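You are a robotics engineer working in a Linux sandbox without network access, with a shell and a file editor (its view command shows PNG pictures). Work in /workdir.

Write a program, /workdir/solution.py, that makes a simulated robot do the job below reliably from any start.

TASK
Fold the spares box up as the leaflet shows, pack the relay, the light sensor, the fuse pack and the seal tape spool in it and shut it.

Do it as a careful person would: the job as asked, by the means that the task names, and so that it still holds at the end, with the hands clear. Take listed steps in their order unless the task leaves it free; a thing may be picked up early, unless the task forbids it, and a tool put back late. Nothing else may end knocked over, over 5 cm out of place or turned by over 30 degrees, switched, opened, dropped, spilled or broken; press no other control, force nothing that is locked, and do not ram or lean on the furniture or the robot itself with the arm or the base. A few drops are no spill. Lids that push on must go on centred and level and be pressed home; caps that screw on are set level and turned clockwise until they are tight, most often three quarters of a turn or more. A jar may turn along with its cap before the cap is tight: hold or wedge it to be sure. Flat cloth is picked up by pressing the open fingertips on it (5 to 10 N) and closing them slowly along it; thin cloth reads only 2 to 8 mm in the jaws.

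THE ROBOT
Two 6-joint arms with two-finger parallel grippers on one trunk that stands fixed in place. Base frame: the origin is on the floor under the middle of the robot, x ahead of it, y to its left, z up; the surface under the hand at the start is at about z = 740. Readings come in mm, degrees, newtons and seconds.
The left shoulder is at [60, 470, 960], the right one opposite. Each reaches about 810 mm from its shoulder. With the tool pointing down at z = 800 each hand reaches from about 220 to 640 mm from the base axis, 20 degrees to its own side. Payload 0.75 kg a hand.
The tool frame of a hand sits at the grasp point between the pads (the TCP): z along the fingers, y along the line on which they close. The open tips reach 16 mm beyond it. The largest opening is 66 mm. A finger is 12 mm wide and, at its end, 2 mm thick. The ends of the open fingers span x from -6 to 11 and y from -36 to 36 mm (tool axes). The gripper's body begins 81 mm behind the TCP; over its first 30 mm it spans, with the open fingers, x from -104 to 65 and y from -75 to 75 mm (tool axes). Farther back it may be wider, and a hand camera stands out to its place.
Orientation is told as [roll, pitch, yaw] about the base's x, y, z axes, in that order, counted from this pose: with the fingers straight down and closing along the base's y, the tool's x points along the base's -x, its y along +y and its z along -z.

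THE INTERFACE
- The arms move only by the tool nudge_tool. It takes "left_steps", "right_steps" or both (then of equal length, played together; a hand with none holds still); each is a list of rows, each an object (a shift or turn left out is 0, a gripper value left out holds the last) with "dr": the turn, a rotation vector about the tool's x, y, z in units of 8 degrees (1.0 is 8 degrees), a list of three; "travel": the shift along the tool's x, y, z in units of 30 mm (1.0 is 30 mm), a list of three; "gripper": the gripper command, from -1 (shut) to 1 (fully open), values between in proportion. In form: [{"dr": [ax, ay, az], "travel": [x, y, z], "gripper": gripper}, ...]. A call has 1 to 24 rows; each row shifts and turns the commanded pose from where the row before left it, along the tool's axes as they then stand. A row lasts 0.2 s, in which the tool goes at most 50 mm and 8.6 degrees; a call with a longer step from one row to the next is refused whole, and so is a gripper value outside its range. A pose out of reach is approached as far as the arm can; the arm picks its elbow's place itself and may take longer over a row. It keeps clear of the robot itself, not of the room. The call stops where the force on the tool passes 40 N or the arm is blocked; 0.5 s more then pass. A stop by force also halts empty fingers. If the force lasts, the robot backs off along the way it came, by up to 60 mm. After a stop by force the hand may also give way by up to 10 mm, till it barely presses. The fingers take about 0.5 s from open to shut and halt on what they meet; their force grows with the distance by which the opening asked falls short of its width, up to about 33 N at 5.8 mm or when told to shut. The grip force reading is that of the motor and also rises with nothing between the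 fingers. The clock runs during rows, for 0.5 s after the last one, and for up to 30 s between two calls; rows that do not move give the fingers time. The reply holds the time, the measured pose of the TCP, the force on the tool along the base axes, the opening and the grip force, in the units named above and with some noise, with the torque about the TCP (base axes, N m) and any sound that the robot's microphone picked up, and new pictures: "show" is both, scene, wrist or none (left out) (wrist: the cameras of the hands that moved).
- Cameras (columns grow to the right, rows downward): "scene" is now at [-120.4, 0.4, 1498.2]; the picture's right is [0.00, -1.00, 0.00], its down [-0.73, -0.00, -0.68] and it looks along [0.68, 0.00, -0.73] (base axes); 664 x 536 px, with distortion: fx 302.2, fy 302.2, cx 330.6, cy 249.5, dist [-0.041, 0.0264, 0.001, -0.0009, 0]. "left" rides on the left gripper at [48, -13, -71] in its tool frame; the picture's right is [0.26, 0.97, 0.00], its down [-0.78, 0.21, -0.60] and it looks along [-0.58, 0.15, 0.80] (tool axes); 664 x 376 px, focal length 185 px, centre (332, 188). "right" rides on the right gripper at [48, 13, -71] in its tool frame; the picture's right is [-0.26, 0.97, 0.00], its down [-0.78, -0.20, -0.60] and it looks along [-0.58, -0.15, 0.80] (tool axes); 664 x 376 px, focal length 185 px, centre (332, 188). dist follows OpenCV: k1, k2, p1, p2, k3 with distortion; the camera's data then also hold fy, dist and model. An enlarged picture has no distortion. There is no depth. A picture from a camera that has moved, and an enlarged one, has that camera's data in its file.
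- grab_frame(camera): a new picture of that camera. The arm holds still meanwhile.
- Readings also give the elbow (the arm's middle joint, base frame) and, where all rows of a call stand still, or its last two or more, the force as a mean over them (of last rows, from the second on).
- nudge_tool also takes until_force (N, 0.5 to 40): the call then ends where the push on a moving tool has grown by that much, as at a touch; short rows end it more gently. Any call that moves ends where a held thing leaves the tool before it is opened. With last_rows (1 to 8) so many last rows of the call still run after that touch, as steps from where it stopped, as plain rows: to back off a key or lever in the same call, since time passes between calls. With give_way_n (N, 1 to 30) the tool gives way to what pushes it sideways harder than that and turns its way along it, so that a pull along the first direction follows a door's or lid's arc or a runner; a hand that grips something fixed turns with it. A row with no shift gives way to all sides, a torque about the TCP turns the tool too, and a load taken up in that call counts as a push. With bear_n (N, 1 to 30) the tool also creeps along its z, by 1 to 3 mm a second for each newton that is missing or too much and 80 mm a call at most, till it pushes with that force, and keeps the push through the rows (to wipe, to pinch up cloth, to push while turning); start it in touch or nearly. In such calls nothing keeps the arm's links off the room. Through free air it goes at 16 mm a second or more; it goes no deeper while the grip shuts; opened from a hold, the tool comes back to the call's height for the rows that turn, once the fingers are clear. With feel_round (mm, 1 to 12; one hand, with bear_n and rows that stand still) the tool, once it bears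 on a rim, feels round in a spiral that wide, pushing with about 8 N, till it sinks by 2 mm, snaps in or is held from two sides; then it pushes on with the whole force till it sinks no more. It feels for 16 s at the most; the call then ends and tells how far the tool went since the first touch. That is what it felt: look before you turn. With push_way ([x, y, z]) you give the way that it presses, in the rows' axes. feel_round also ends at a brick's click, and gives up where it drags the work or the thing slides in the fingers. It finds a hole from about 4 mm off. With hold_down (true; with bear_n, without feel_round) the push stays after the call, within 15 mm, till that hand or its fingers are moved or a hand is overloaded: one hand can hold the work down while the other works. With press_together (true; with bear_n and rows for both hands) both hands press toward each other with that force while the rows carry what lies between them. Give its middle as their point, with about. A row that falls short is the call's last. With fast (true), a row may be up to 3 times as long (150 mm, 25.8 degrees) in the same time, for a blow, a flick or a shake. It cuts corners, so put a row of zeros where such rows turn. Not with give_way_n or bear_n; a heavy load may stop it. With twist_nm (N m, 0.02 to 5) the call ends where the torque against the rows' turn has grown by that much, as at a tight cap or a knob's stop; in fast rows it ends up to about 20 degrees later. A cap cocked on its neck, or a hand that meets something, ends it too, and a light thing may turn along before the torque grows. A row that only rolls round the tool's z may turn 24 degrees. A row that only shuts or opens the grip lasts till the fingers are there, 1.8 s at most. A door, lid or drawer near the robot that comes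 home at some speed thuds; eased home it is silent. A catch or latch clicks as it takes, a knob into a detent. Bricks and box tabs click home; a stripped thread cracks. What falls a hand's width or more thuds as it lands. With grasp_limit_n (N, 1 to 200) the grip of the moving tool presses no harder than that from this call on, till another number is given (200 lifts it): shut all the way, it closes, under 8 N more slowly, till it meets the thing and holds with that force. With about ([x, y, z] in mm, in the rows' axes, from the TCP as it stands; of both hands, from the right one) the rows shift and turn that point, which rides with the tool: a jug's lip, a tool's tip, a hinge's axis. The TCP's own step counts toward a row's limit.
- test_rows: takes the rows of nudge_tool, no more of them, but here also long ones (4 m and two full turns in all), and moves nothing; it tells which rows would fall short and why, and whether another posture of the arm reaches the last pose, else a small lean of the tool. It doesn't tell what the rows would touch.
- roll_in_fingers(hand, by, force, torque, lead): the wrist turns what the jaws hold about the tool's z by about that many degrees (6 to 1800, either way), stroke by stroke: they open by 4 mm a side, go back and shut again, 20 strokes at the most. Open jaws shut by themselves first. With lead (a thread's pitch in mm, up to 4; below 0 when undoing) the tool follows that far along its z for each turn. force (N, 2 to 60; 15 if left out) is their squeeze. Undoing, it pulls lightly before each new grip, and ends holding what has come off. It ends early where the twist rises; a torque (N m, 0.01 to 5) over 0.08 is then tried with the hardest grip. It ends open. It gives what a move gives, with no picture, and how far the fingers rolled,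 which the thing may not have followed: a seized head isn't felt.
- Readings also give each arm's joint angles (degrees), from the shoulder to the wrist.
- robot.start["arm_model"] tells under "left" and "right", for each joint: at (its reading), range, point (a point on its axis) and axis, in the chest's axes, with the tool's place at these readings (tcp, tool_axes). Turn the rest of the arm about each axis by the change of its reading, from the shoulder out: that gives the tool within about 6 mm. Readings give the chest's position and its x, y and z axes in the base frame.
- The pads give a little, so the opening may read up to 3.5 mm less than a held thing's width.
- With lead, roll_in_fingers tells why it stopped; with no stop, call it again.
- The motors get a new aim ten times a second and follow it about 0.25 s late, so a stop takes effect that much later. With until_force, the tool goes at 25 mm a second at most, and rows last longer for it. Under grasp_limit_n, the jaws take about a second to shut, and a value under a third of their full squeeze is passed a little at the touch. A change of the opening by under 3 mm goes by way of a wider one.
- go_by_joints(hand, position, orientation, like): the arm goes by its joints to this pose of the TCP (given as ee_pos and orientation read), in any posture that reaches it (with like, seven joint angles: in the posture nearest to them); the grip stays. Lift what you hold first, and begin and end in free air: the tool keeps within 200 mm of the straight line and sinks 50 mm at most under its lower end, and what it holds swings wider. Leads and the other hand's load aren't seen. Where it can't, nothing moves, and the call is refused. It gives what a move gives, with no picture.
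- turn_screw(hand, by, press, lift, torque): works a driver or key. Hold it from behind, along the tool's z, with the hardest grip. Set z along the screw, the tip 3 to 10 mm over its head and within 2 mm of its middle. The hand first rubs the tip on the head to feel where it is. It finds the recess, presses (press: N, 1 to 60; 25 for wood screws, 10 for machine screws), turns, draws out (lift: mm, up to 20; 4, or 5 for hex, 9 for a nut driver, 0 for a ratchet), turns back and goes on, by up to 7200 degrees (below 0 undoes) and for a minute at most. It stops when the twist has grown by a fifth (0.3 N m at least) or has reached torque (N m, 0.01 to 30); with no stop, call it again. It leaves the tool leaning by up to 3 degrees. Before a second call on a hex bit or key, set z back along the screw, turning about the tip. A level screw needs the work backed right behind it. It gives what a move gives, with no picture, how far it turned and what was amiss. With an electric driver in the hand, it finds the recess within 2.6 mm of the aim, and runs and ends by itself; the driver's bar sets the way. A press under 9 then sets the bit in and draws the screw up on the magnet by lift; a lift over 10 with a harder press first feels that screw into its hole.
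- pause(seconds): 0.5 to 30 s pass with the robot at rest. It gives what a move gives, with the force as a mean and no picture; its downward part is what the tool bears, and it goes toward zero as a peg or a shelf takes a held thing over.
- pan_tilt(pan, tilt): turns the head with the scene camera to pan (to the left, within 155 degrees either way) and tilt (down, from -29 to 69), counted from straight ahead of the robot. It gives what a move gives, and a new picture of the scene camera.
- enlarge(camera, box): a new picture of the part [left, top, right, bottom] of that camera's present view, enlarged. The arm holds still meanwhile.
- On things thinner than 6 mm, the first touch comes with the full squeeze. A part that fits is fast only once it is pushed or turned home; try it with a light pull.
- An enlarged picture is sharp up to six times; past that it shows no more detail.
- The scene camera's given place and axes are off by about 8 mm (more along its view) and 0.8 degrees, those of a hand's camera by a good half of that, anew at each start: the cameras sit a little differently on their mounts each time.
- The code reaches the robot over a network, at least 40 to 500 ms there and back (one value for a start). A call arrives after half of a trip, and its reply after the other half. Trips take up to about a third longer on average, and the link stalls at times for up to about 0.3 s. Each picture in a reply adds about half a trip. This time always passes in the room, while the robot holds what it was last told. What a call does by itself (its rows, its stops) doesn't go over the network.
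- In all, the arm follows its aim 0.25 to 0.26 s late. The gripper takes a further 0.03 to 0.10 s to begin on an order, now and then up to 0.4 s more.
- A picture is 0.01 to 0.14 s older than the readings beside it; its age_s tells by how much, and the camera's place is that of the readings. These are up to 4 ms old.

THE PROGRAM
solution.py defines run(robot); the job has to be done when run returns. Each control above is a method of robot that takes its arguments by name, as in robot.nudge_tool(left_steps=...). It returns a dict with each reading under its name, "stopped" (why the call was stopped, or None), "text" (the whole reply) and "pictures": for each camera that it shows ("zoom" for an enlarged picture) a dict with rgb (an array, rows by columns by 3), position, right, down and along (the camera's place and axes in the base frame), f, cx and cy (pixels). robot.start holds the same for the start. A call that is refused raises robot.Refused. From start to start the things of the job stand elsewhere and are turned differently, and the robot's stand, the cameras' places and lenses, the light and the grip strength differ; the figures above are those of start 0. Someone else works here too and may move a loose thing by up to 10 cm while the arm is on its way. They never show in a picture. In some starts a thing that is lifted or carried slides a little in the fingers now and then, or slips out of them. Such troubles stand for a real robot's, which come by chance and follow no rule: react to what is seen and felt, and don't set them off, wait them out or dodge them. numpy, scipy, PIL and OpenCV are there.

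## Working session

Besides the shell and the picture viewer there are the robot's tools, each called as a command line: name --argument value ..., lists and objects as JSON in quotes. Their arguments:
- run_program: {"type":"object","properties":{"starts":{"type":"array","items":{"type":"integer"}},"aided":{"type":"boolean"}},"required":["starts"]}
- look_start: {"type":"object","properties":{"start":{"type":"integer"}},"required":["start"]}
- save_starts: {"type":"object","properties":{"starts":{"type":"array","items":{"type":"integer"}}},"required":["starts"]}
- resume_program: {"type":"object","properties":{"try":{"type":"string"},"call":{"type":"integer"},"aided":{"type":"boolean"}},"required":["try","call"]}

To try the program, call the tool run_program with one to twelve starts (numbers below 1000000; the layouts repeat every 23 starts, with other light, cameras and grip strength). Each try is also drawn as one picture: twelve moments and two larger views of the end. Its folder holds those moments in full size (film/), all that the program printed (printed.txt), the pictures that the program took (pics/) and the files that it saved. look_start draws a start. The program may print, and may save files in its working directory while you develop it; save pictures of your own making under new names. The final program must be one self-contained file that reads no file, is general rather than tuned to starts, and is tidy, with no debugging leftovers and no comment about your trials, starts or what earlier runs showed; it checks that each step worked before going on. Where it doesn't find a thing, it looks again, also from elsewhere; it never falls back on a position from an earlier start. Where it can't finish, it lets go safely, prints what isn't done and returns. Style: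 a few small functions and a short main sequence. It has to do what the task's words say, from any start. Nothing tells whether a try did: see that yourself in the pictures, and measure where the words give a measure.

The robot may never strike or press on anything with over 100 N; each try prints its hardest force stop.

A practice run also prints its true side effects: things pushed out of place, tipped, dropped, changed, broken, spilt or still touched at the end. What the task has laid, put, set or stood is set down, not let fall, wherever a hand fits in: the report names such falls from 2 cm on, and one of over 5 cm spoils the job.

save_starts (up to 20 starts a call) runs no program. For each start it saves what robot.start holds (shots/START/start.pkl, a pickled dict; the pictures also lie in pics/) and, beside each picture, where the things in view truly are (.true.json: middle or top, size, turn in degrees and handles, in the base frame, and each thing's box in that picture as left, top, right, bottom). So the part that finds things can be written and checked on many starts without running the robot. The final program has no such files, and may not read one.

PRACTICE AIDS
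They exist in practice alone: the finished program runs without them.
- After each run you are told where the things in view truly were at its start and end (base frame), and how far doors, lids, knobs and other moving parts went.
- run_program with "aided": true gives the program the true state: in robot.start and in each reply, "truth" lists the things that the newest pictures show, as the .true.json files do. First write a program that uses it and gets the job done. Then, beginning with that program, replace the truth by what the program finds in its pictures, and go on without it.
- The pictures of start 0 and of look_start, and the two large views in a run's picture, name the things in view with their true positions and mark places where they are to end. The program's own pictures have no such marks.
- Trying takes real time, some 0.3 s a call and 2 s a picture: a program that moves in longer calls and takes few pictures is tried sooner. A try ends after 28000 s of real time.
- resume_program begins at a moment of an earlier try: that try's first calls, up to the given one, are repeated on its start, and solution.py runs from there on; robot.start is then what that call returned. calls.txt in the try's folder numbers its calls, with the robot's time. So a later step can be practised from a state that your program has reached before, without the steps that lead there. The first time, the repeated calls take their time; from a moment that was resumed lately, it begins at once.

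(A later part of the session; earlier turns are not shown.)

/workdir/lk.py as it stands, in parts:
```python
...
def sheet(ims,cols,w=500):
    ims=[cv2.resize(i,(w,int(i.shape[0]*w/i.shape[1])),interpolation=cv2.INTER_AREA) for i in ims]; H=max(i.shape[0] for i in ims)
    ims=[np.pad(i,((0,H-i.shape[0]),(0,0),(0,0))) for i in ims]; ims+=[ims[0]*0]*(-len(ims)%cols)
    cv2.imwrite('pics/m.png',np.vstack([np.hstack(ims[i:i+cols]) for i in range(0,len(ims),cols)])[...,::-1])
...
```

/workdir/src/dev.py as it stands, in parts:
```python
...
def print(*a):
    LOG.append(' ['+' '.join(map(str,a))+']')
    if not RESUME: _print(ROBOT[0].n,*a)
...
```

run_program --starts '[100,101,102,103,104,105,106,107,108,109]'

```text
start 100: the program ran to its end; ended at 940 s after 516 calls; force stops 0; side effects: none; picture: runs/092_start100/film.png
truly, at the start (base frame, mm): spares box middle [437.0, 13.0, 741.0], turned 144.0 degrees; relay middle [442.0, 285.0, 750.0], turned -103.0 degrees; spares box inside top [436.0, 11.0, 743.0], turned 144.0 degrees; light sensor middle [508.0, 362.0, 749.0], turned 4.0 degrees; fuse pack middle [405.0, -330.0, 749.0], turned -114.0 degrees; seal tape spool middle [586.0, -300.0, 748.0], turned -44.0 degrees; spares box right side middle [347.0, 77.0, 741.0], turned to 0.0 degrees (shut 90.0, open 0.0); spares box right front ear middle [403.0, 156.0, 741.0], turned to -0.0 degrees (shut 90.0, open 0.0); spares box right back ear middle [292.0, -1.0, 741.0], turned to 0.0 degrees (shut 90.0, open 0.0); spares box front wall middle [492.0, 91.0, 741.0], turned to -0.0 degrees (shut 90.0, open 0.0); spares box right lid wing middle [245.0, -83.0, 741.0], turned to 0.0 degrees (shut 90.0, open 0.0); spares box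 wall top middle [508.0, 113.0, 741.0], turned to -0.0 degrees (shut 90.0, open 0.0); spares box lid middle [329.0, -139.0, 741.0], turned to -0.0 degrees (shut 90.0, open 0.0); spares box inner wall middle [524.0, 135.0, 741.0], turned to 0.0 degrees (shut 90.0, open 0.0); spares box back wall middle [381.0, -65.0, 741.0], turned to -0.0 degrees (shut 90.0, open 0.0); spares box lid flap middle [279.0, -209.0, 741.0], turned to 0.0 degrees (shut 90.0, open 0.0)
truly, at the end (base frame, mm): spares box middle [422.0, 5.0, 741.0], turned -170.0 degrees; spares box inside top [422.0, 4.0, 743.0], turned -170.0 degrees; light sensor middle [462.0, 18.0, 752.0], turned -80.0 degrees; spares box wall top middle [410.0, 73.0, 790.0], turned to 85.1 degrees (shut 90.0, open 0.0); spares box right back ear middle [375.0, -71.0, 766.0], turned to 92.3 degrees (shut 90.0, open 0.0); spares box right front ear middle [353.0, 62.0, 766.0], turned to 89.6 degrees (shut 90.0, open 0.0); spares box front wall middle [409.0, 76.0, 766.0], turned to 89.4 degrees (shut 90.0, open 0.0); spares box inner wall middle [410.0, 69.0, 766.0], turned to 94.0 degrees (shut 90.0, open 0.0); spares box lid flap middle [411.0, 65.0, 764.0], turned to 85.2 degrees (shut 90.0, open 0.0); spares box back wall middle [435.0, -66.0, 766.0], turned to 87.8 degrees (shut 90.0, open 0.0); spares box right lid wing middle [344.0, -13.0, 769.0], turned to 97.0 degrees (shut 90.0, open 0.0); spares box lid middle [423.0, -1.0, 787.0], turned to 94.6 degrees (shut 90.0, open 0.0); spares box right side middle [337.0, -10.0, 766.0], turned to 89.8 degrees (shut 90.0, open 0.0)
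truly, parts that move: spares box right side turns from 90 (shut) to 0 (open) degrees: 0 at the start, 0 to 160.2 on the way, 89.8 at the end; spares box right front ear turns from 90 (shut) to 0 (open) degrees: -0 at the start, -73.7 to 163.8 on the way, 89.6 at the end; spares box right back ear turns from 90 (shut) to 0 (open) degrees: 0 at the start, -76.5 to 168.1 on the way, 92.3 at the end; spares box front wall turns from 90 (shut) to 0 (open) degrees: -0 at the start, -0 to 91.3 on the way, 89.4 at the end; spares box right lid wing turns from 90 (shut) to 0 (open) degrees: 0 at the start, 0 to 163.4 on the way, 97 at the end; spares box wall top turns from 90 (shut) to 0 (open) degrees: -0 at the start, -0 to 97.1 on the way, 85.1 at the end; spares box lid turns from 90 (shut) to 0 (open) degrees: -0 at the start, -2.8 to 94.6 on the way, 94.6 at the end; spares box inner wall turns from 90 (shut) to 0 (open) degrees: 0 at the start, 0 to 109.8 on the way, 94 at the end
The box is folded, packed and shut.

start 101: the program ran to its end; ended at 1012 s after 531 calls; force stops 0; side effects: none; picture: runs/092_start101/film.png
truly, at the start (base frame, mm): spares box middle [469.0, 86.0, 741.0], turned 149.0 degrees; relay middle [366.0, 324.0, 750.0], turned 112.0 degrees; spares box inside top [468.0, 84.0, 743.0], turned 149.0 degrees; light sensor middle [654.0, 343.0, 749.0], turned 145.0 degrees; fuse pack middle [595.0, -365.0, 749.0], turned -83.0 degrees; seal tape spool middle [375.0, -349.0, 748.0], turned 9.0 degrees; spares box right front ear middle [425.0, 226.0, 741.0], turned to -0.0 degrees (shut 90.0, open 0.0); spares box right side middle [374.0, 143.0, 741.0], turned to 0.0 degrees (shut 90.0, open 0.0); spares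 box front wall middle [519.0, 168.0, 741.0], turned to -0.0 degrees (shut 90.0, open 0.0); spares box wall top middle [533.0, 192.0, 741.0], turned to -0.0 degrees (shut 90.0, open 0.0); spares box inner wall middle [547.0, 215.0, 741.0], turned to 0.0 degrees (shut 90.0, open 0.0); spares box right back ear middle [326.0, 61.0, 741.0], turned to 0.0 degrees (shut 90.0, open 0.0); spares box back wall middle [420.0, 4.0, 741.0], turned to -0.0 degrees (shut 90.0, open 0.0); spares box lid flap middle [329.0, -148.0, 741.0], turned to 0.0 degrees (shut 90.0, open 0.0); spares box right lid wing middle [286.0, -25.0, 741.0], turned to 0.0 degrees (shut 90.0, open 0.0); spares box left front ear middle [614.0, 113.0, 741.0], turned to -0.0 degrees (shut 90.0, open 0.0)
truly, at the end (base frame, mm): spares box middle [418.0, 17.0, 741.0], turned -171.0 degrees; spares box inside top [419.0, 15.0, 743.0], turned -171.0 degrees; light sensor middle [460.0, 42.0, 752.0], turned 100.0 degrees; spares box wall top middle [408.0, 85.0, 789.0], turned to 92.4 degrees (shut 90.0, open 0.0); spares box right front ear middle [351.0, 76.0, 766.0], turned to 89.6 degrees (shut 90.0, open 0.0); spares box front wall middle [407.0, 88.0, 766.0], turned to 89.4 degrees (shut 90.0, open 0.0); spares box inner wall middle [409.0, 81.0, 766.0], turned to 86.7 degrees (shut 90.0, open 0.0); spares box lid flap middle [409.0, 76.0, 768.0], turned to 86.5 degrees (shut 90.0, open 0.0); spares box right back ear middle [370.0, -59.0, 766.0], turned to 91.4 degrees (shut 90.0, open 0.0); spares box back wall middle [430.0, -55.0, 766.0], turned to 87.6 degrees (shut 90.0, open 0.0); spares box lid middle [420.0, 10.0, 788.0], turned to 93.2 degrees (shut 90.0, open 0.0); spares box right lid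 wing middle [340.0, 0.0, 770.0], turned to 96.6 degrees (shut 90.0, open 0.0); spares box right side middle [333.0, 4.0, 766.0], turned to 89.8 degrees (shut 90.0, open 0.0); spares box left lid wing middle [496.0, 25.0, 771.0], turned to 102.6 degrees (shut 90.0, open 0.0); spares box left side middle [504.0, 30.0, 766.0], turned to 89.9 degrees (shut 90.0, open 0.0)
truly, parts that move: spares box right front ear turns from 90 (shut) to 0 (open) degrees: -0 at the start, -76.9 to 166.1 on the way, 89.6 at the end; spares box right side turns from 90 (shut) to 0 (open) degrees: 0 at the start, 0 to 160.3 on the way, 89.8 at the end; spares box front wall turns from 90 (shut) to 0 (open) degrees: -0 at the start, -0 to 91.3 on the way, 89.4 at the end; spares box wall top turns from 90 (shut) to 0 (open) degrees: -0 at the start, -0 to 96.9 on the way, 92.4 at the end; spares box inner wall turns from 90 (shut) to 0 (open) degrees: 0 at the start, 0 to 110.5 on the way, 86.7 at the end; spares box right back ear turns from 90 (shut) to 0 (open) degrees: 0 at the start, -76.9 to 165.6 on the way, 91.4 at the end; spares box back wall turns from 90 (shut) to 0 (open) degrees: -0 at the start, -0.9 to 90.6 on the way, 87.6 at the end; spares box lid flap turns from 90 (shut) to 0 (open) degrees: 0 at the start, 0 to 140.5 on the way, 86.5 at the end
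packing the fuse pack: the jaws have missed it
packing the fuse pack: not yet
The box is folded, packed and shut.

start 102: the program ran to its end; ended at 1093 s after 525 calls; force stops 0; side effects: none; picture: runs/092_start102/film.png
truly, at the start (base frame, mm): spares box middle [433.0, -15.0, 741.0], turned -148.0 degrees; relay middle [362.0, 213.0, 750.0], turned -139.0 degrees; spares box inside top [434.0, -16.0, 743.0], turned -148.0 degrees; light sensor middle [464.0, 378.0, 749.0], turned -33.0 degrees; fuse pack middle [479.0, -332.0, 749.0], turned 163.0 degrees; seal tape spool middle [385.0, -316.0, 748.0], turned 149.0 degrees; spares box right back ear middle [388.0, -154.0, 741.0], turned to 0.0 degrees (shut 90.0, open 0.0); spares box right side middle [338.0, -73.0, 741.0], turned to 0.0 degrees (shut 90.0, open 0.0); spares box right lid wing middle [446.0, -228.0, 741.0], turned to 0.0 degrees (shut 90.0, open 0.0); spares box right front ear middle [287.0, 11.0, 741.0], turned to -0.0 degrees (shut 90.0, open 0.0); spares box back wall middle [483.0, -96.0, 741.0], turned to -0.0 degrees (shut 90.0, open 0.0); spares box inner wall middle [354.0, 113.0, 741.0], turned to 0.0 degrees (shut 90.0, open 0.0); spares box wall top middle [368.0, 90.0, 741.0], turned to -0.0 degrees (shut 90.0, open 0.0); spares box front wall middle [383.0, 67.0, 741.0], turned to -0.0 degrees (shut 90.0, open 0.0); spares box lid middle [530.0, -173.0, 741.0], turned to -0.0 degrees (shut 90.0, open 0.0); spares box lid flap middle [575.0, -247.0, 741.0], turned to 0.0 degrees (shut 90.0, open 0.0)
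truly, at the end (base frame, mm): spares box middle [418.0, 6.0, 741.0], turned -171.0 degrees; spares box inside top [418.0, 4.0, 743.0], turned -171.0 degrees; light sensor middle [457.0, 22.0, 752.0], turned -82.0 degrees; spares box wall top middle [408.0, 74.0, 789.0], turned to 93.3 degrees (shut 90.0, open 0.0); spares box right back ear middle [369.0, -69.0, 766.0], turned to 92.1 degrees (shut 90.0, open 0.0); spares box right front ear middle [351.0, 65.0, 766.0], turned to 89.6 degrees (shut 90.0, open 0.0); spares box front wall middle [407.0, 77.0, 766.0], turned to 89.4 degrees (shut 90.0, open 0.0); spares box lid flap middle [409.0, 66.0, 769.0], turned to 86.9 degrees (shut 90.0, open 0.0); spares box inner wall middle [408.0, 70.0, 765.0], turned to 85.8 degrees (shut 90.0, open 0.0); spares box back wall middle [429.0, -66.0, 766.0], turned to 87.6 degrees (shut 90.0, open 0.0); spares box right lid wing middle [340.0, -10.0, 771.0], turned to 97.5 degrees (shut 90.0, open 0.0); spares box lid middle [419.0, -1.0, 789.0], turned to 92.8 degrees (shut 90.0, open 0.0); spares box right side middle [332.0, -7.0, 766.0], turned to 89.8 degrees (shut 90.0, open 0.0)
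truly, parts that move: spares box right back ear turns from 90 (shut) to 0 (open) degrees: 0 at the start, -76.1 to 163.4 on the way, 92.1 at the end; spares box right side turns from 90 (shut) to 0 (open) degrees: 0 at the start, 0 to 160.1 on the way, 89.8 at the end; spares box right lid wing turns from 90 (shut) to 0 (open) degrees: 0 at the start, 0 to 163.8 on the way, 97.5 at the end; spares box right front ear turns from 90 (shut) to 0 (open) degrees: -0 at the start, -72.6 to 166.4 on the way, 89.6 at the end; spares box back wall turns from 90 (shut) to 0 (open) degrees: -0 at the start, -0.9 to 90.6 on the way, 87.6 at the end; spares box inner wall turns from 90 (shut) to 0 (open) degrees: 0 at the start, 0 to 109.1 on the way, 85.8 at the end; spares box wall top turns from 90 (shut) to 0 (open) degrees: -0 at the start, -0 to 97.5 on the way, 93.3 at the end; spares box front wall turns from 90 (shut) to 0 (open) degrees: -0 at the start, -0.4 to 91.4 on the way, 89.4 at the end
The box is folded, packed and shut.

start 103: the program ran to its end; ended at 968 s after 516 calls; force stops 0; side effects: none; picture: runs/092_start103/film.png
truly, at the start (base frame, mm): spares box middle [414.0, 5.0, 741.0], turned 163.0 degrees; relay middle [508.0, 255.0, 750.0], turned 112.0 degrees; spares box inside top [414.0, 3.0, 743.0], turned 163.0 degrees; light sensor middle [640.0, 257.0, 749.0], turned -124.0 degrees; fuse pack middle [353.0, -353.0, 749.0], turned -75.0 degrees; seal tape spool middle [621.0, -285.0, 748.0], turned 146.0 degrees; spares box right front ear middle [336.0, 130.0, 741.0], turned to -0.0 degrees (shut 90.0, open 0.0); spares box inner wall middle [457.0, 148.0, 741.0], turned to 0.0 degrees (shut 90.0, open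 0.0); spares box wall top middle [449.0, 123.0, 741.0], turned to -0.0 degrees (shut 90.0, open 0.0); spares box front wall middle [442.0, 96.0, 741.0], turned to -0.0 degrees (shut 90.0, open 0.0); spares box right side middle [308.0, 36.0, 741.0], turned to 0.0 degrees (shut 90.0, open 0.0); spares box lid middle [361.0, -174.0, 741.0], turned to -0.0 degrees (shut 90.0, open 0.0); spares box lid flap middle [336.0, -256.0, 741.0], turned to 0.0 degrees (shut 90.0, open 0.0); spares box left front ear middle [548.0, 66.0, 741.0], turned to -0.0 degrees (shut 90.0, open 0.0); spares box left lid wing middle [456.0, -205.0, 741.0], turned to 0.0 degrees (shut 90.0, open 0.0); spares box right lid wing middle [264.0, -148.0, 741.0], turned to 0.0 degrees (shut 90.0, open 0.0)
truly, at the end (base frame, mm): spares box middle [415.0, 9.0, 741.0], turned -169.0 degrees; spares box inside top [415.0, 7.0, 743.0], turned -169.0 degrees; light sensor middle [453.0, 27.0, 752.0], turned -82.0 degrees; fuse pack middle [369.0, 13.0, 752.0], turned -80.0 degrees; seal tape spool middle [425.0, -24.0, 751.0], turned -114.0 degrees; spares box wall top middle [402.0, 76.0, 789.0], turned to 92.7 degrees (shut 90.0, open 0.0); spares box right front ear middle [346.0, 66.0, 766.0], turned to 89.6 degrees (shut 90.0, open 0.0); spares box front wall middle [402.0, 80.0, 766.0], turned to 89.4 degrees (shut 90.0, open 0.0); spares box right back ear middle [369.0, -68.0, 766.0], turned to 91.2 degrees (shut 90.0, open 0.0); spares box lid flap middle [404.0, 68.0, 770.0], turned to 87.1 degrees (shut 90.0, open 0.0); spares box inner wall middle [403.0, 73.0, 766.0], turned to 86.4 degrees (shut 90.0, open 0.0); spares box back wall middle [428.0, -62.0, 766.0], turned to 87.5 degrees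 (shut 90.0, open 0.0); spares box right lid wing middle [337.0, -10.0, 771.0], turned to 96.0 degrees (shut 90.0, open 0.0); spares box lid middle [416.0, 2.0, 789.0], turned to 92.5 degrees (shut 90.0, open 0.0); spares box right side middle [330.0, -7.0, 766.0], turned to 89.8 degrees (shut 90.0, open 0.0); spares box left back ear middle [486.0, -47.0, 766.0], turned to 90.6 degrees (shut 90.0, open 0.0)
truly, parts that move: spares box right front ear turns from 90 (shut) to 0 (open) degrees: -0 at the start, -70.6 to 165.5 on the way, 89.6 at the end; spares box inner wall turns from 90 (shut) to 0 (open) degrees: 0 at the start, 0 to 109.7 on the way, 86.4 at the end; spares box wall top turns from 90 (shut) to 0 (open) degrees: -0 at the start, -0 to 97.3 on the way, 92.7 at the end; spares box front wall turns from 90 (shut) to 0 (open) degrees: -0 at the start, -0 to 91.3 on the way, 89.4 at the end; spares box right side turns from 90 (shut) to 0 (open) degrees: 0 at the start, 0 to 159.8 on the way, 89.8 at the end; spares box lid turns from 90 (shut) to 0 (open) degrees: -0 at the start, -1.3 to 92.9 on the way, 92.5 at the end; spares box lid flap turns from 90 (shut) to 0 (open) degrees: 0 at the start, 0 to 136.3 on the way, 87.1 at the end; spares box left front ear turns from 90 (shut) to 0 (open) degrees: -0 at the start, -56.1 to 166.1 on the way, 89.6 at the end
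The box is folded, packed and shut.

start 104: the program ran to its end; ended at 1139 s after 528 calls; force stops 0; side effects: none; picture: runs/092_start104/film.png
truly, at the start (base frame, mm): spares box middle [407.0, 50.0, 741.0], turned -162.0 degrees; relay middle [303.0, 290.0, 750.0], turned 164.0 degrees; spares box inside top [407.0, 49.0, 743.0], turned -162.0 degrees; light sensor middle [389.0, 335.0, 749.0], turned -69.0 degrees; fuse pack middle [549.0, -311.0, 749.0], turned -9.0 degrees; seal tape spool middle [321.0, -372.0, 748.0], turned 14.0 degrees; spares box right lid wing middle [371.0, -161.0, 741.0], turned to 0.0 degrees (shut 90.0, open 0.0); spares box right back ear middle [332.0, -75.0, 741.0], turned to 0.0 degrees (shut 90.0, open 0.0); spares box lid middle [465.0, -126.0, 741.0], turned to -0.0 degrees (shut 90.0, open 0.0); spares box back wall middle [437.0, -41.0, 741.0], turned to -0.0 degrees (shut 90.0, open 0.0); spares box right side middle [302.0, 16.0, 741.0], turned to 0.0 degrees (shut 90.0, open 0.0); spares box wall top middle [368.0, 167.0, 741.0], turned to -0.0 degrees (shut 90.0, open 0.0); spares box inner wall middle [360.0, 193.0, 741.0], turned to 0.0 degrees (shut 90.0, open 0.0); spares box lid flap middle [492.0, -208.0, 741.0], turned to 0.0 degrees (shut 90.0, open 0.0); spares box front wall middle [377.0, 141.0, 741.0], turned to -0.0 degrees (shut 90.0, open 0.0); spares box right front ear middle [271.0, 108.0, 741.0], turned to -0.0 degrees (shut 90.0, open 0.0)
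truly, at the end (base frame, mm): spares box middle [428.0, 6.0, 741.0], turned -169.0 degrees; spares box inside top [429.0, 5.0, 743.0], turned -169.0 degrees; light sensor middle [469.0, 23.0, 752.0], turned -81.0 degrees; fuse pack middle [383.0, 13.0, 752.0], turned -80.0 degrees; spares box wall top middle [416.0, 74.0, 790.0], turned to 90.5 degrees (shut 90.0, open 0.0); spares box right back ear middle [382.0, -71.0, 766.0], turned to 91.0 degrees (shut 90.0, open 0.0); spares box right front ear middle [359.0, 63.0, 766.0], turned to 89.6 degrees (shut 90.0, open 0.0); spares box front wall middle [415.0, 77.0, 766.0], turned to 89.4 degrees (shut 90.0, open 0.0); spares box lid flap middle [417.0, 66.0, 770.0], turned to 87.3 degrees (shut 90.0, open 0.0); spares box inner wall middle [416.0, 70.0, 766.0], turned to 88.6 degrees (shut 90.0, open 0.0); spares box back wall middle [442.0, -65.0, 766.0], turned to 87.5 degrees (shut 90.0, open 0.0); spares box right lid wing middle [351.0, -12.0, 772.0], turned to 99.1 degrees (shut 90.0, open 0.0); spares box lid middle [430.0, 0.0, 790.0], turned to 92.3 degrees (shut 90.0, open 0.0); spares box right side middle [343.0, -10.0, 766.0], turned to 89.7 degrees (shut 90.0, open 0.0); spares box left back ear middle [499.0, -49.0, 766.0], turned to 90.4 degrees (shut 90.0, open 0.0); spares box left lid wing middle [506.0, 17.0, 772.0], turned to 102.8 degrees (shut 90.0, open 0.0)
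truly, parts that move: spares box right lid wing turns from 90 (shut) to 0 (open) degrees: 0 at the start, 0 to 166.2 on the way, 99.1 at the end; spares box right back ear turns from 90 (shut) to 0 (open) degrees: 0 at the start, -65.5 to 165.3 on the way, 91 at the end; spares box lid turns from 90 (shut) to 0 (open) degrees: -0 at the start, -2.4 to 92.8 on the way, 92.3 at the end; spares box back wall turns from 90 (shut) to 0 (open) degrees: -0 at the start, -0.7 to 90.5 on the way, 87.5 at the end; spares box right side turns from 90 (shut) to 0 (open) degrees: 0 at the start, 0 to 156.8 on the way, 89.7 at the end; spares box wall top turns from 90 (shut) to 0 (open) degrees: -0 at the start, -0 to 97 on the way, 90.5 at the end; spares box inner wall turns from 90 (shut) to 0 (open) degrees: 0 at the start, 0 to 109.4 on the way, 88.6 at the end; spares box lid flap turns from 90 (shut) to 0 (open) degrees: 0 at the start, 0 to 140.1 on the way, 87.3 at the end
The box is folded, packed and shut.

start 105: the program ran to its end; ended at 1040 s after 518 calls; force stops 0; side effects: none; picture: runs/092_start105/film.png
truly, at the start (base frame, mm): spares box middle [413.0, 71.0, 741.0], turned 158.0 degrees; relay middle [401.0, 355.0, 750.0], turned 63.0 degrees; spares box inside top [412.0, 70.0, 743.0], turned 158.0 degrees; light sensor middle [482.0, 299.0, 749.0], turned -78.0 degrees; fuse pack middle [361.0, -273.0, 749.0], turned 26.0 degrees; seal tape spool middle [518.0, -309.0, 748.0], turned -46.0 degrees; spares box right front ear middle [347.0, 203.0, 741.0], turned to -0.0 degrees (shut 90.0, open 0.0); spares box front wall middle [449.0, 160.0, 741.0], turned to -0.0 degrees (shut 90.0, open 0.0); spares box wall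 top middle [459.0, 186.0, 741.0], turned to -0.0 degrees (shut 90.0, open 0.0); spares box inner wall middle [469.0, 210.0, 741.0], turned to 0.0 degrees (shut 90.0, open 0.0); spares box right side middle [310.0, 113.0, 741.0], turned to 0.0 degrees (shut 90.0, open 0.0); spares box lid middle [343.0, -101.0, 741.0], turned to 0.0 degrees (shut 90.0, open 0.0); spares box lid flap middle [311.0, -181.0, 741.0], turned to 0.0 degrees (shut 90.0, open 0.0); spares box left front ear middle [552.0, 120.0, 741.0], turned to -0.0 degrees (shut 90.0, open 0.0); spares box right lid wing middle [249.0, -67.0, 741.0], turned to 0.0 degrees (shut 90.0, open 0.0); spares box left lid wing middle [435.0, -142.0, 741.0], turned to 0.0 degrees (shut 90.0, open 0.0)
truly, at the end (base frame, mm): spares box middle [431.0, 3.0, 741.0], turned -170.0 degrees; spares box inside top [431.0, 2.0, 743.0], turned -170.0 degrees; light sensor middle [467.0, 23.0, 752.0], turned -80.0 degrees; seal tape spool middle [434.0, -30.0, 751.0], turned 53.0 degrees; spares box wall top middle [418.0, 71.0, 790.0], turned to 90.2 degrees (shut 90.0, open 0.0); spares box right back ear middle [384.0, -74.0, 766.0], turned to 91.3 degrees (shut 90.0, open 0.0); spares box right front ear middle [362.0, 60.0, 766.0], turned to 89.6 degrees (shut 90.0, open 0.0); spares box front wall middle [417.0, 74.0, 766.0], turned to 89.4 degrees (shut 90.0, open 0.0); spares box lid flap middle [420.0, 63.0, 770.0], turned to 87.4 degrees (shut 90.0, open 0.0); spares box inner wall middle [419.0, 67.0, 766.0], turned to 89.0 degrees (shut 90.0, open 0.0); spares box back wall middle [444.0, -68.0, 766.0], turned to 87.5 degrees (shut 90.0, open 0.0); spares box right lid wing middle [353.0, -15.0, 772.0],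 turned to 98.0 degrees (shut 90.0, open 0.0); spares box lid middle [432.0, -4.0, 790.0], turned to 92.3 degrees (shut 90.0, open 0.0); spares box right side middle [345.0, -12.0, 766.0], turned to 89.7 degrees (shut 90.0, open 0.0); spares box left back ear middle [501.0, -53.0, 765.0], turned to 90.2 degrees (shut 90.0, open 0.0); spares box left lid wing middle [508.0, 14.0, 772.0], turned to 102.7 degrees (shut 90.0, open 0.0)
truly, parts that move: spares box right front ear turns from 90 (shut) to 0 (open) degrees: -0 at the start, -72.5 to 164.9 on the way, 89.6 at the end; spares box front wall turns from 90 (shut) to 0 (open) degrees: -0 at the start, -0 to 91.3 on the way, 89.4 at the end; spares box wall top turns from 90 (shut) to 0 (open) degrees: -0 at the start, -0 to 97.5 on the way, 90.2 at the end; spares box inner wall turns from 90 (shut) to 0 (open) degrees: 0 at the start, 0 to 110.7 on the way, 89 at the end; spares box right side turns from 90 (shut) to 0 (open) degrees: 0 at the start, 0 to 160.5 on the way, 89.7 at the end; spares box lid turns from 90 (shut) to 0 (open) degrees: 0 at the start, -4.9 to 92.5 on the way, 92.3 at the end; spares box lid flap turns from 90 (shut) to 0 (open) degrees: 0 at the start, 0 to 140.2 on the way, 87.4 at the end; spares box left front ear turns from 90 (shut) to 0 (open) degrees: -0 at the start, -57.5 to 164.7 on the way, 89.6 at the end
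The box is folded, packed and shut.

start 106: the program ran to its end; ended at 980 s after 516 calls; force stops 0; side effects: none; picture: runs/092_start106/film.png
truly, at the start (base frame, mm): spares box middle [441.0, 60.0, 741.0], turned -172.0 degrees; relay middle [364.0, 315.0, 750.0], turned -6.0 degrees; spares box inside top [441.0, 58.0, 743.0], turned -172.0 degrees; light sensor middle [571.0, 279.0, 749.0], turned 104.0 degrees; fuse pack middle [523.0, -368.0, 749.0], turned -173.0 degrees; seal tape spool middle [412.0, -331.0, 748.0], turned -111.0 degrees; spares box right lid wing middle [368.0, -141.0, 741.0], turned to 0.0 degrees (shut 90.0, open 0.0); spares box right back ear middle [345.0, -50.0, 741.0], turned to 0.0 degrees (shut 90.0, open 0.0); spares box lid middle [467.0, -124.0, 741.0], turned to -0.0 degrees (shut 90.0, open 0.0); spares box inner wall middle [420.0, 209.0, 741.0], turned to 0.0 degrees (shut 90.0, open 0.0); spares box wall top middle [423.0, 182.0, 741.0], turned to -0.0 degrees (shut 90.0, open 0.0); spares box front wall middle [427.0, 155.0, 741.0], turned to -0.0 degrees (shut 90.0, open 0.0); spares box back wall middle [454.0, -35.0, 741.0], turned to -0.0 degrees (shut 90.0, open 0.0); spares box right front ear middle [317.0, 141.0, 741.0], turned to -0.0 degrees (shut 90.0, open 0.0); spares box right side middle [331.0, 44.0, 741.0], turned to 0.0 degrees (shut 90.0, open 0.0); spares box lid flap middle [479.0, -210.0, 741.0], turned to 0.0 degrees (shut 90.0, open 0.0)
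truly, at the end (base frame, mm): spares box middle [422.0, 20.0, 741.0], turned -171.0 degrees; spares box inside top [422.0, 19.0, 743.0], turned -171.0 degrees; light sensor middle [461.0, 46.0, 752.0], turned 99.0 degrees; fuse pack middle [378.0, 30.0, 752.0], turned -79.0 degrees; spares box wall top middle [411.0, 88.0, 790.0], turned to 86.2 degrees (shut 90.0, open 0.0); spares box right front ear middle [355.0, 79.0, 766.0], turned to 89.6 degrees (shut 90.0, open 0.0); spares box front wall middle [411.0, 91.0, 766.0], turned to 89.4 degrees (shut 90.0, open 0.0); spares box inner wall middle [412.0, 84.0, 766.0], turned to 92.9 degrees (shut 90.0, open 0.0); spares box lid flap middle [413.0, 80.0, 764.0], turned to 84.7 degrees (shut 90.0, open 0.0); spares box right back ear middle [374.0, -56.0, 766.0], turned to 90.9 degrees (shut 90.0, open 0.0); spares box back wall middle [434.0, -51.0, 766.0], turned to 87.7 degrees (shut 90.0, open 0.0); spares box lid middle [423.0, 13.0, 786.0], turned to 95.0 degrees (shut 90.0, open 0.0); spares box right side middle [337.0, 7.0, 766.0], turned to 89.8 degrees (shut 90.0, open 0.0); spares box right lid wing middle [344.0, 3.0, 768.0], turned to 95.9 degrees (shut 90.0, open 0.0); spares box left lid wing middle [500.0, 28.0, 769.0], turned to 102.6 degrees (shut 90.0, open 0.0); spares box left side middle [508.0, 34.0, 766.0], turned to 89.8 degrees (shut 90.0, open 0.0)
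truly, parts that move: spares box right lid wing turns from 90 (shut) to 0 (open) degrees: 0 at the start, 0 to 161.3 on the way, 95.9 at the end; spares box right back ear turns from 90 (shut) to 0 (open) degrees: 0 at the start, -37 to 162.8 on the way, 90.9 at the end; spares box lid turns from 90 (shut) to 0 (open) degrees: -0 at the start, -2.3 to 95.1 on the way, 95 at the end; spares box inner wall turns from 90 (shut) to 0 (open) degrees: 0 at the start, 0 to 109.6 on the way, 92.9 at the end; spares box wall top turns from 90 (shut) to 0 (open) degrees: -0 at the start, -0 to 97 on the way, 86.2 at the end; spares box front wall turns from 90 (shut) to 0 (open) degrees: -0 at the start, -0.4 to 91.3 on the way, 89.4 at the end; spares box back wall turns from 90 (shut) to 0 (open) degrees: -0 at the start, -0.8 to 90.6 on the way, 87.7 at the end; spares box right front ear turns from 90 (shut) to 0 (open) degrees: -0 at the start, -37 to 164.4 on the way, 89.6 at the end
The box is folded, packed and shut.

start 107: the program ran to its end; ended at 931 s after 522 calls; force stops 0; side effects: none; picture: runs/092_start107/film.png
truly, at the start (base frame, mm): spares box middle [408.0, -40.0, 741.0], turned -152.0 degrees; relay middle [467.0, 246.0, 750.0], turned -125.0 degrees; spares box inside top [409.0, -41.0, 743.0], turned -152.0 degrees; light sensor middle [611.0, 371.0, 749.0], turned 123.0 degrees; fuse pack middle [330.0, -331.0, 749.0], turned 8.0 degrees; seal tape spool middle [582.0, -360.0, 748.0], turned 39.0 degrees; spares box right lid wing middle [408.0, -254.0, 741.0], turned to 0.0 degrees (shut 90.0, open 0.0); spares box lid middle [495.0, -205.0, 741.0], turned to -0.0 degrees (shut 90.0, open 0.0); spares box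 lid flap middle [535.0, -281.0, 741.0], turned to 0.0 degrees (shut 90.0, open 0.0); spares box right back ear middle [355.0, -176.0, 741.0], turned to 0.0 degrees (shut 90.0, open 0.0); spares box back wall middle [452.0, -125.0, 741.0], turned to -0.0 degrees (shut 90.0, open 0.0); spares box inner wall middle [338.0, 93.0, 741.0], turned to 0.0 degrees (shut 90.0, open 0.0); spares box left lid wing middle [585.0, -161.0, 741.0], turned to 0.0 degrees (shut 90.0, open 0.0); spares box wall top middle [350.0, 69.0, 741.0], turned to -0.0 degrees (shut 90.0, open 0.0); spares box front wall middle [363.0, 45.0, 741.0], turned to -0.0 degrees (shut 90.0, open 0.0); spares box left front ear middle [460.0, 98.0, 741.0], turned to -0.0 degrees (shut 90.0, open 0.0)
truly, at the end (base frame, mm): spares box middle [423.0, 10.0, 741.0], turned -169.0 degrees; spares box inside top [423.0, 8.0, 743.0], turned -169.0 degrees; light sensor middle [460.0, 38.0, 752.0], turned 101.0 degrees; seal tape spool middle [432.0, -19.0, 751.0], turned 140.0 degrees; spares box wall top middle [409.0, 77.0, 789.0], turned to 92.5 degrees (shut 90.0, open 0.0); spares box right back ear middle [378.0, -68.0, 766.0], turned to 91.3 degrees (shut 90.0, open 0.0); spares box right front ear middle [353.0, 66.0, 766.0], turned to 89.6 degrees (shut 90.0, open 0.0); spares box front wall middle [409.0, 80.0, 766.0], turned to 89.4 degrees (shut 90.0, open 0.0); spares box lid flap middle [411.0, 69.0, 768.0], turned to 86.6 degrees (shut 90.0, open 0.0); spares box inner wall middle [410.0, 73.0, 766.0], turned to 86.7 degrees (shut 90.0, open 0.0); spares box back wall middle [437.0, -61.0, 766.0], turned to 87.6 degrees (shut 90.0, open 0.0); spares box right lid wing middle [345.0, -10.0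, 771.0], turned to 95.4 degrees (shut 90.0, open 0.0); spares box lid middle [424.0, 3.0, 789.0], turned to 93.0 degrees (shut 90.0, open 0.0); spares box right side middle [338.0, -7.0, 766.0], turned to 89.8 degrees (shut 90.0, open 0.0)
truly, parts that move: spares box right lid wing turns from 90 (shut) to 0 (open) degrees: 0 at the start, 0 to 160.3 on the way, 95.4 at the end; spares box lid turns from 90 (shut) to 0 (open) degrees: -0 at the start, -3.8 to 93.6 on the way, 93 at the end; spares box lid flap turns from 90 (shut) to 0 (open) degrees: 0 at the start, 0 to 140 on the way, 86.6 at the end; spares box right back ear turns from 90 (shut) to 0 (open) degrees: 0 at the start, -75.5 to 165.7 on the way, 91.3 at the end; spares box back wall turns from 90 (shut) to 0 (open) degrees: -0 at the start, -0.9 to 90.6 on the way, 87.6 at the end; spares box inner wall turns from 90 (shut) to 0 (open) degrees: 0 at the start, 0 to 111.3 on the way, 86.7 at the end; spares box left lid wing turns from 90 (shut) to 0 (open) degrees: 0 at the start, 0 to 172 on the way, 102.5 at the end; spares box wall top turns from 90 (shut) to 0 (open) degrees: -0 at the start, -0 to 93.9 on the way, 92.5 at the end
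The box is folded, packed and shut.

start 108: the program ran to its end; ended at 1040 s after 518 calls; force stops 0; side effects: none; picture: runs/092_start108/film.png
truly, at the start (base frame, mm): spares box middle [453.0, 89.0, 741.0], turned 168.0 degrees; relay middle [302.0, 342.0, 750.0], turned -121.0 degrees; spares box inside top [453.0, 87.0, 743.0], turned 168.0 degrees; light sensor middle [267.0, 260.0, 749.0], turned 42.0 degrees; fuse pack middle [407.0, -278.0, 749.0], turned 84.0 degrees; seal tape spool middle [479.0, -380.0, 748.0], turned -108.0 degrees; spares box right lid wing middle [317.0, -76.0, 741.0], turned to 0.0 degrees (shut 90.0, open 0.0); spares box lid middle [416.0, -94.0, 741.0], turned to -0.0 degrees (shut 90.0, open 0.0); spares box lid flap middle [398.0, -178.0, 741.0], turned to 0.0 degrees (shut 90.0, open 0.0); spares box right front ear middle [364.0, 207.0, 741.0], turned to -0.0 degrees (shut 90.0, open 0.0); spares box right side middle [344.0, 111.0, 741.0], turned to 0.0 degrees (shut 90.0, open 0.0); spares box right back ear middle [326.0, 18.0, 741.0], turned to 0.0 degrees (shut 90.0, open 0.0); spares box front wall middle [472.0, 183.0, 741.0], turned to -0.0 degrees (shut 90.0, open 0.0); spares box back wall middle [434.0, -5.0, 741.0], turned to -0.0 degrees (shut 90.0, open 0.0); spares box wall top middle [478.0, 210.0, 741.0], turned to -0.0 degrees (shut 90.0, open 0.0); spares box inner wall middle [483.0, 236.0, 741.0], turned to 0.0 degrees (shut 90.0, open 0.0)
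truly, at the end (base frame, mm): spares box middle [418.0, 19.0, 741.0], turned -172.0 degrees; relay middle [419.0, 37.0, 753.0], turned -74.0 degrees; spares box inside top [418.0, 17.0, 743.0], turned -172.0 degrees; light sensor middle [460.0, 42.0, 752.0], turned 100.0 degrees; spares box wall top middle [408.0, 87.0, 789.0], turned to 92.5 degrees (shut 90.0, open 0.0); spares box right front ear middle [351.0, 78.0, 766.0], turned to 89.6 degrees (shut 90.0, open 0.0); spares box front wall middle [408.0, 90.0, 766.0], turned to 89.4 degrees (shut 90.0, open 0.0); spares box lid flap middle [409.0, 79.0, 769.0], turned to 86.8 degrees (shut 90.0, open 0.0); spares box inner wall middle [409.0, 83.0, 766.0], turned to 86.6 degrees (shut 90.0, open 0.0); spares box right back ear middle [369.0, -57.0, 766.0], turned to 90.8 degrees (shut 90.0, open 0.0); spares box back wall middle [429.0, -53.0, 766.0], turned to 87.5 degrees (shut 90.0, open 0.0); spares box lid middle [419.0, 12.0, 789.0], turned to 92.8 degrees (shut 90.0, open 0.0); spares box right lid wing middle [340.0, 3.0, 771.0], turned to 97.8 degrees (shut 90.0, open 0.0); spares box right side middle [333.0, 6.0, 766.0], turned to 89.7 degrees (shut 90.0, open 0.0); spares box left back ear middle [487.0, -40.0, 766.0], turned to 90.2 degrees (shut 90.0, open 0.0); spares box left lid wing middle [496.0, 26.0, 771.0], turned to 102.7 degrees (shut 90.0, open 0.0)
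truly, parts that move: spares box right lid wing turns from 90 (shut) to 0 (open) degrees: 0 at the start, 0 to 164.1 on the way, 97.8 at the end; spares box lid turns from 90 (shut) to 0 (open) degrees: -0 at the start, -1 to 93.6 on the way, 92.8 at the end; spares box lid flap turns from 90 (shut) to 0 (open) degrees: 0 at the start, 0 to 138.9 on the way, 86.8 at the end; spares box right front ear turns from 90 (shut) to 0 (open) degrees: -0 at the start, -71 to 162.9 on the way, 89.6 at the end; spares box right side turns from 90 (shut) to 0 (open) degrees: 0 at the start, 0 to 159.9 on the way, 89.7 at the end; spares box right back ear turns from 90 (shut) to 0 (open) degrees: 0 at the start, -75.5 to 166.4 on the way, 90.8 at the end; spares box front wall turns from 90 (shut) to 0 (open) degrees: -0 at the start, -0 to 91.3 on the way, 89.4 at the end; spares box back wall turns from 90 (shut) to 0 (open) degrees: -0 at the start, -1.1 to 90.5 on the way, 87.5 at the end
The box is folded, packed and shut.

start 109: the program ran to its end; ended at 1004 s after 539 calls; force stops 0; side effects: none; picture: runs/092_start109/film.png
truly, at the start (base frame, mm): spares box middle [448.0, 21.0, 741.0], turned -159.0 degrees; relay middle [523.0, 423.0, 750.0], turned 92.0 degrees; spares box inside top [448.0, 19.0, 743.0], turned -159.0 degrees; light sensor middle [561.0, 229.0, 749.0], turned 103.0 degrees; fuse pack middle [667.0, -216.0, 749.0], turned 149.0 degrees; seal tape spool middle [640.0, -307.0, 748.0], turned 106.0 degrees; spares box inner wall middle [393.0, 161.0, 741.0], turned to 0.0 degrees (shut 90.0, open 0.0); spares box wall top middle [403.0, 136.0, 741.0], turned to -0.0 degrees (shut 90.0, open 0.0); spares box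 front wall middle [413.0, 110.0, 741.0], turned to -0.0 degrees (shut 90.0, open 0.0); spares box right back ear middle [380.0, -108.0, 741.0], turned to 0.0 degrees (shut 90.0, open 0.0); spares box left front ear middle [515.0, 152.0, 741.0], turned to -0.0 degrees (shut 90.0, open 0.0); spares box right side middle [345.0, -19.0, 741.0], turned to 0.0 degrees (shut 90.0, open 0.0); spares box right lid wing middle [424.0, -192.0, 741.0], turned to 0.0 degrees (shut 90.0, open 0.0); spares box right front ear middle [309.0, 71.0, 741.0], turned to -0.0 degrees (shut 90.0, open 0.0); spares box back wall middle [483.0, -68.0, 741.0], turned to -0.0 degrees (shut 90.0, open 0.0); spares box lid middle [516.0, -152.0, 741.0], turned to -0.0 degrees (shut 90.0, open 0.0)
truly, at the end (base frame, mm): spares box middle [415.0, 6.0, 741.0], turned -170.0 degrees; spares box inside top [416.0, 4.0, 743.0], turned -170.0 degrees; light sensor middle [454.0, 32.0, 752.0], turned 97.0 degrees; fuse pack middle [369.0, 15.0, 752.0], turned -81.0 degrees; seal tape spool middle [422.0, -21.0, 751.0], turned -154.0 degrees; spares box wall top middle [403.0, 73.0, 790.0], turned to 85.9 degrees (shut 90.0, open 0.0); spares box right back ear middle [368.0, -72.0, 766.0], turned to 89.6 degrees (shut 90.0, open 0.0); spares box right front ear middle [347.0, 63.0, 766.0], turned to 89.6 degrees (shut 90.0, open 0.0); spares box front wall middle [403.0, 76.0, 766.0], turned to 89.4 degrees (shut 90.0, open 0.0); spares box inner wall middle [404.0, 69.0, 766.0], turned to 93.2 degrees (shut 90.0, open 0.0); spares box lid flap middle [405.0, 65.0, 764.0], turned to 84.9 degrees (shut 90.0, open 0.0); spares box back wall middle [428.0, -66.0, 766.0], turned to 87.6 degrees (shut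 90.0, open 0.0); spares box right lid wing middle [338.0, -13.0, 769.0], turned to 97.6 degrees (shut 90.0, open 0.0); spares box lid middle [416.0, -1.0, 787.0], turned to 94.8 degrees (shut 90.0, open 0.0); spares box right side middle [330.0, -9.0, 766.0], turned to 89.7 degrees (shut 90.0, open 0.0)
truly, parts that move: spares box inner wall turns from 90 (shut) to 0 (open) degrees: 0 at the start, 0 to 109.4 on the way, 93.2 at the end; spares box wall top turns from 90 (shut) to 0 (open) degrees: -0 at the start, -0 to 97.7 on the way, 85.9 at the end; spares box front wall turns from 90 (shut) to 0 (open) degrees: -0 at the start, -0 to 91.3 on the way, 89.4 at the end; spares box right back ear turns from 90 (shut) to 0 (open) degrees: 0 at the start, -76.3 to 167.3 on the way, 89.6 at the end; spares box left front ear turns from 90 (shut) to 0 (open) degrees: -0 at the start, -55.6 to 165.5 on the way, 89.6 at the end; spares box right side turns from 90 (shut) to 0 (open) degrees: 0 at the start, 0 to 160.1 on the way, 89.7 at the end; spares box right lid wing turns from 90 (shut) to 0 (open) degrees: 0 at the start, 0 to 164.3 on the way, 97.6 at the end; spares box right front ear turns from 90 (shut) to 0 (open) degrees: -0 at the start, -74.2 to 164.2 on the way, 89.6 at the end
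The box is folded, packed and shut.
```

```bash
cd /workdir && ls runs/092_start100/film | head -20 && python3 -c "
from PIL import Image
im=Image.open('runs/092_start100/film.png'); print(im.size)"
```

```text
00_0s.png
01_36s.png
02_57s.png
03_116s.png
04_172s.png
05_220s.png
06_316s.png
07_393s.png
08_544s.png
09_746s.png
10_828s.png
11_940s.png
(1280, 1000)
```

View /workdir/runs/092_start101/film.png

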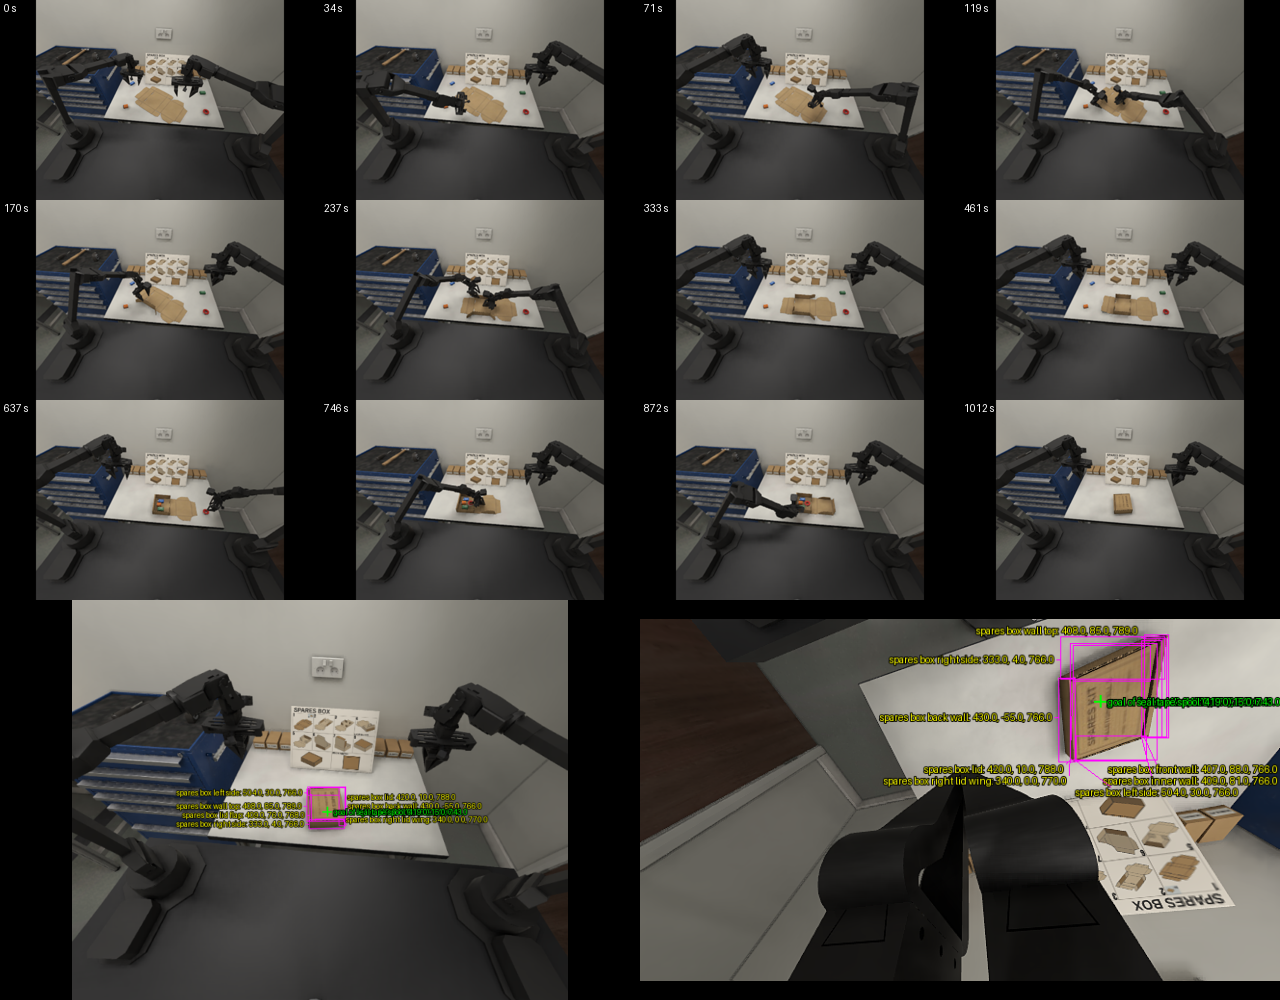

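```bash
cd /workdir && cat pc.py; ls runs/092_start100/pics | grep png | tail -22
```

```text
from lk import *
def pics(run):
    C=[int(l.split()[0]) for l in open(f'runs/{run}/calls.txt') if l.split()[-1] in('enlarge','grab_frame')]
    F=[f for f in sorted(glob.glob(f'runs/{run}/pics/*.png')) if '/000_' not in f]
    assert len(C)==len(F),(len(C),len(F))
    return dict(zip(C,F))
if __name__=='__main__':
    P=pics(sys.argv[1]); ims=[]
    for n in eval(sys.argv[2]):
        im=np.array(Image.open(P[n]).convert('RGB')); cv2.putText(im,str(n),(5,25),0,.9,(255,0,0),2); ims.append(im)
    sheet(ims,int(sys.argv[3]),int(sys.argv[4]))
430_zoom.png
432_zoom.png
435_zoom.png
462_zoom.png
464_zoom.png
469_zoom.png
494_zoom.png
498_zoom.png
505_zoom.png
506_zoom.png
507_zoom.png
508_zoom.png
509_zoom.png
511_zoom.png
528_zoom.png
530_zoom.png
544_zoom.png
557_zoom.png
558_zoom.png
561_zoom.png
567_zoom.png
568_zoom.png
```

```bash
cd /workdir && cat > ends.py <<'P'
from lk import *
import re
ims=[]
for d in sorted(glob.glob(f'runs/{sys.argv[1]}_start*'),key=lambda d:int(d.split('start')[1])):
    F=sorted(glob.glob(d+'/pics/*_zoom.png'),key=lambda f:int(f.split('/')[-1].split('_')[0]))
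    N=[int(f.split('/')[-1].split('_')[0]) for f in F]
    four=[i for i in range(len(N)-3) if N[i+3]-N[i]==3]
    for f in (F[four[-1]+3] if four else F[-1]),F[-1]:
        im=np.array(Image.open(f).convert('RGB').resize((400,320))); cv2.putText(im,d.split('start')[1],(5,25),0,.9,(255,0,0),2); ims.append(im)
sheet(ims,6,260)
P
python3 ends.py 092
```

```text
(no output)
```

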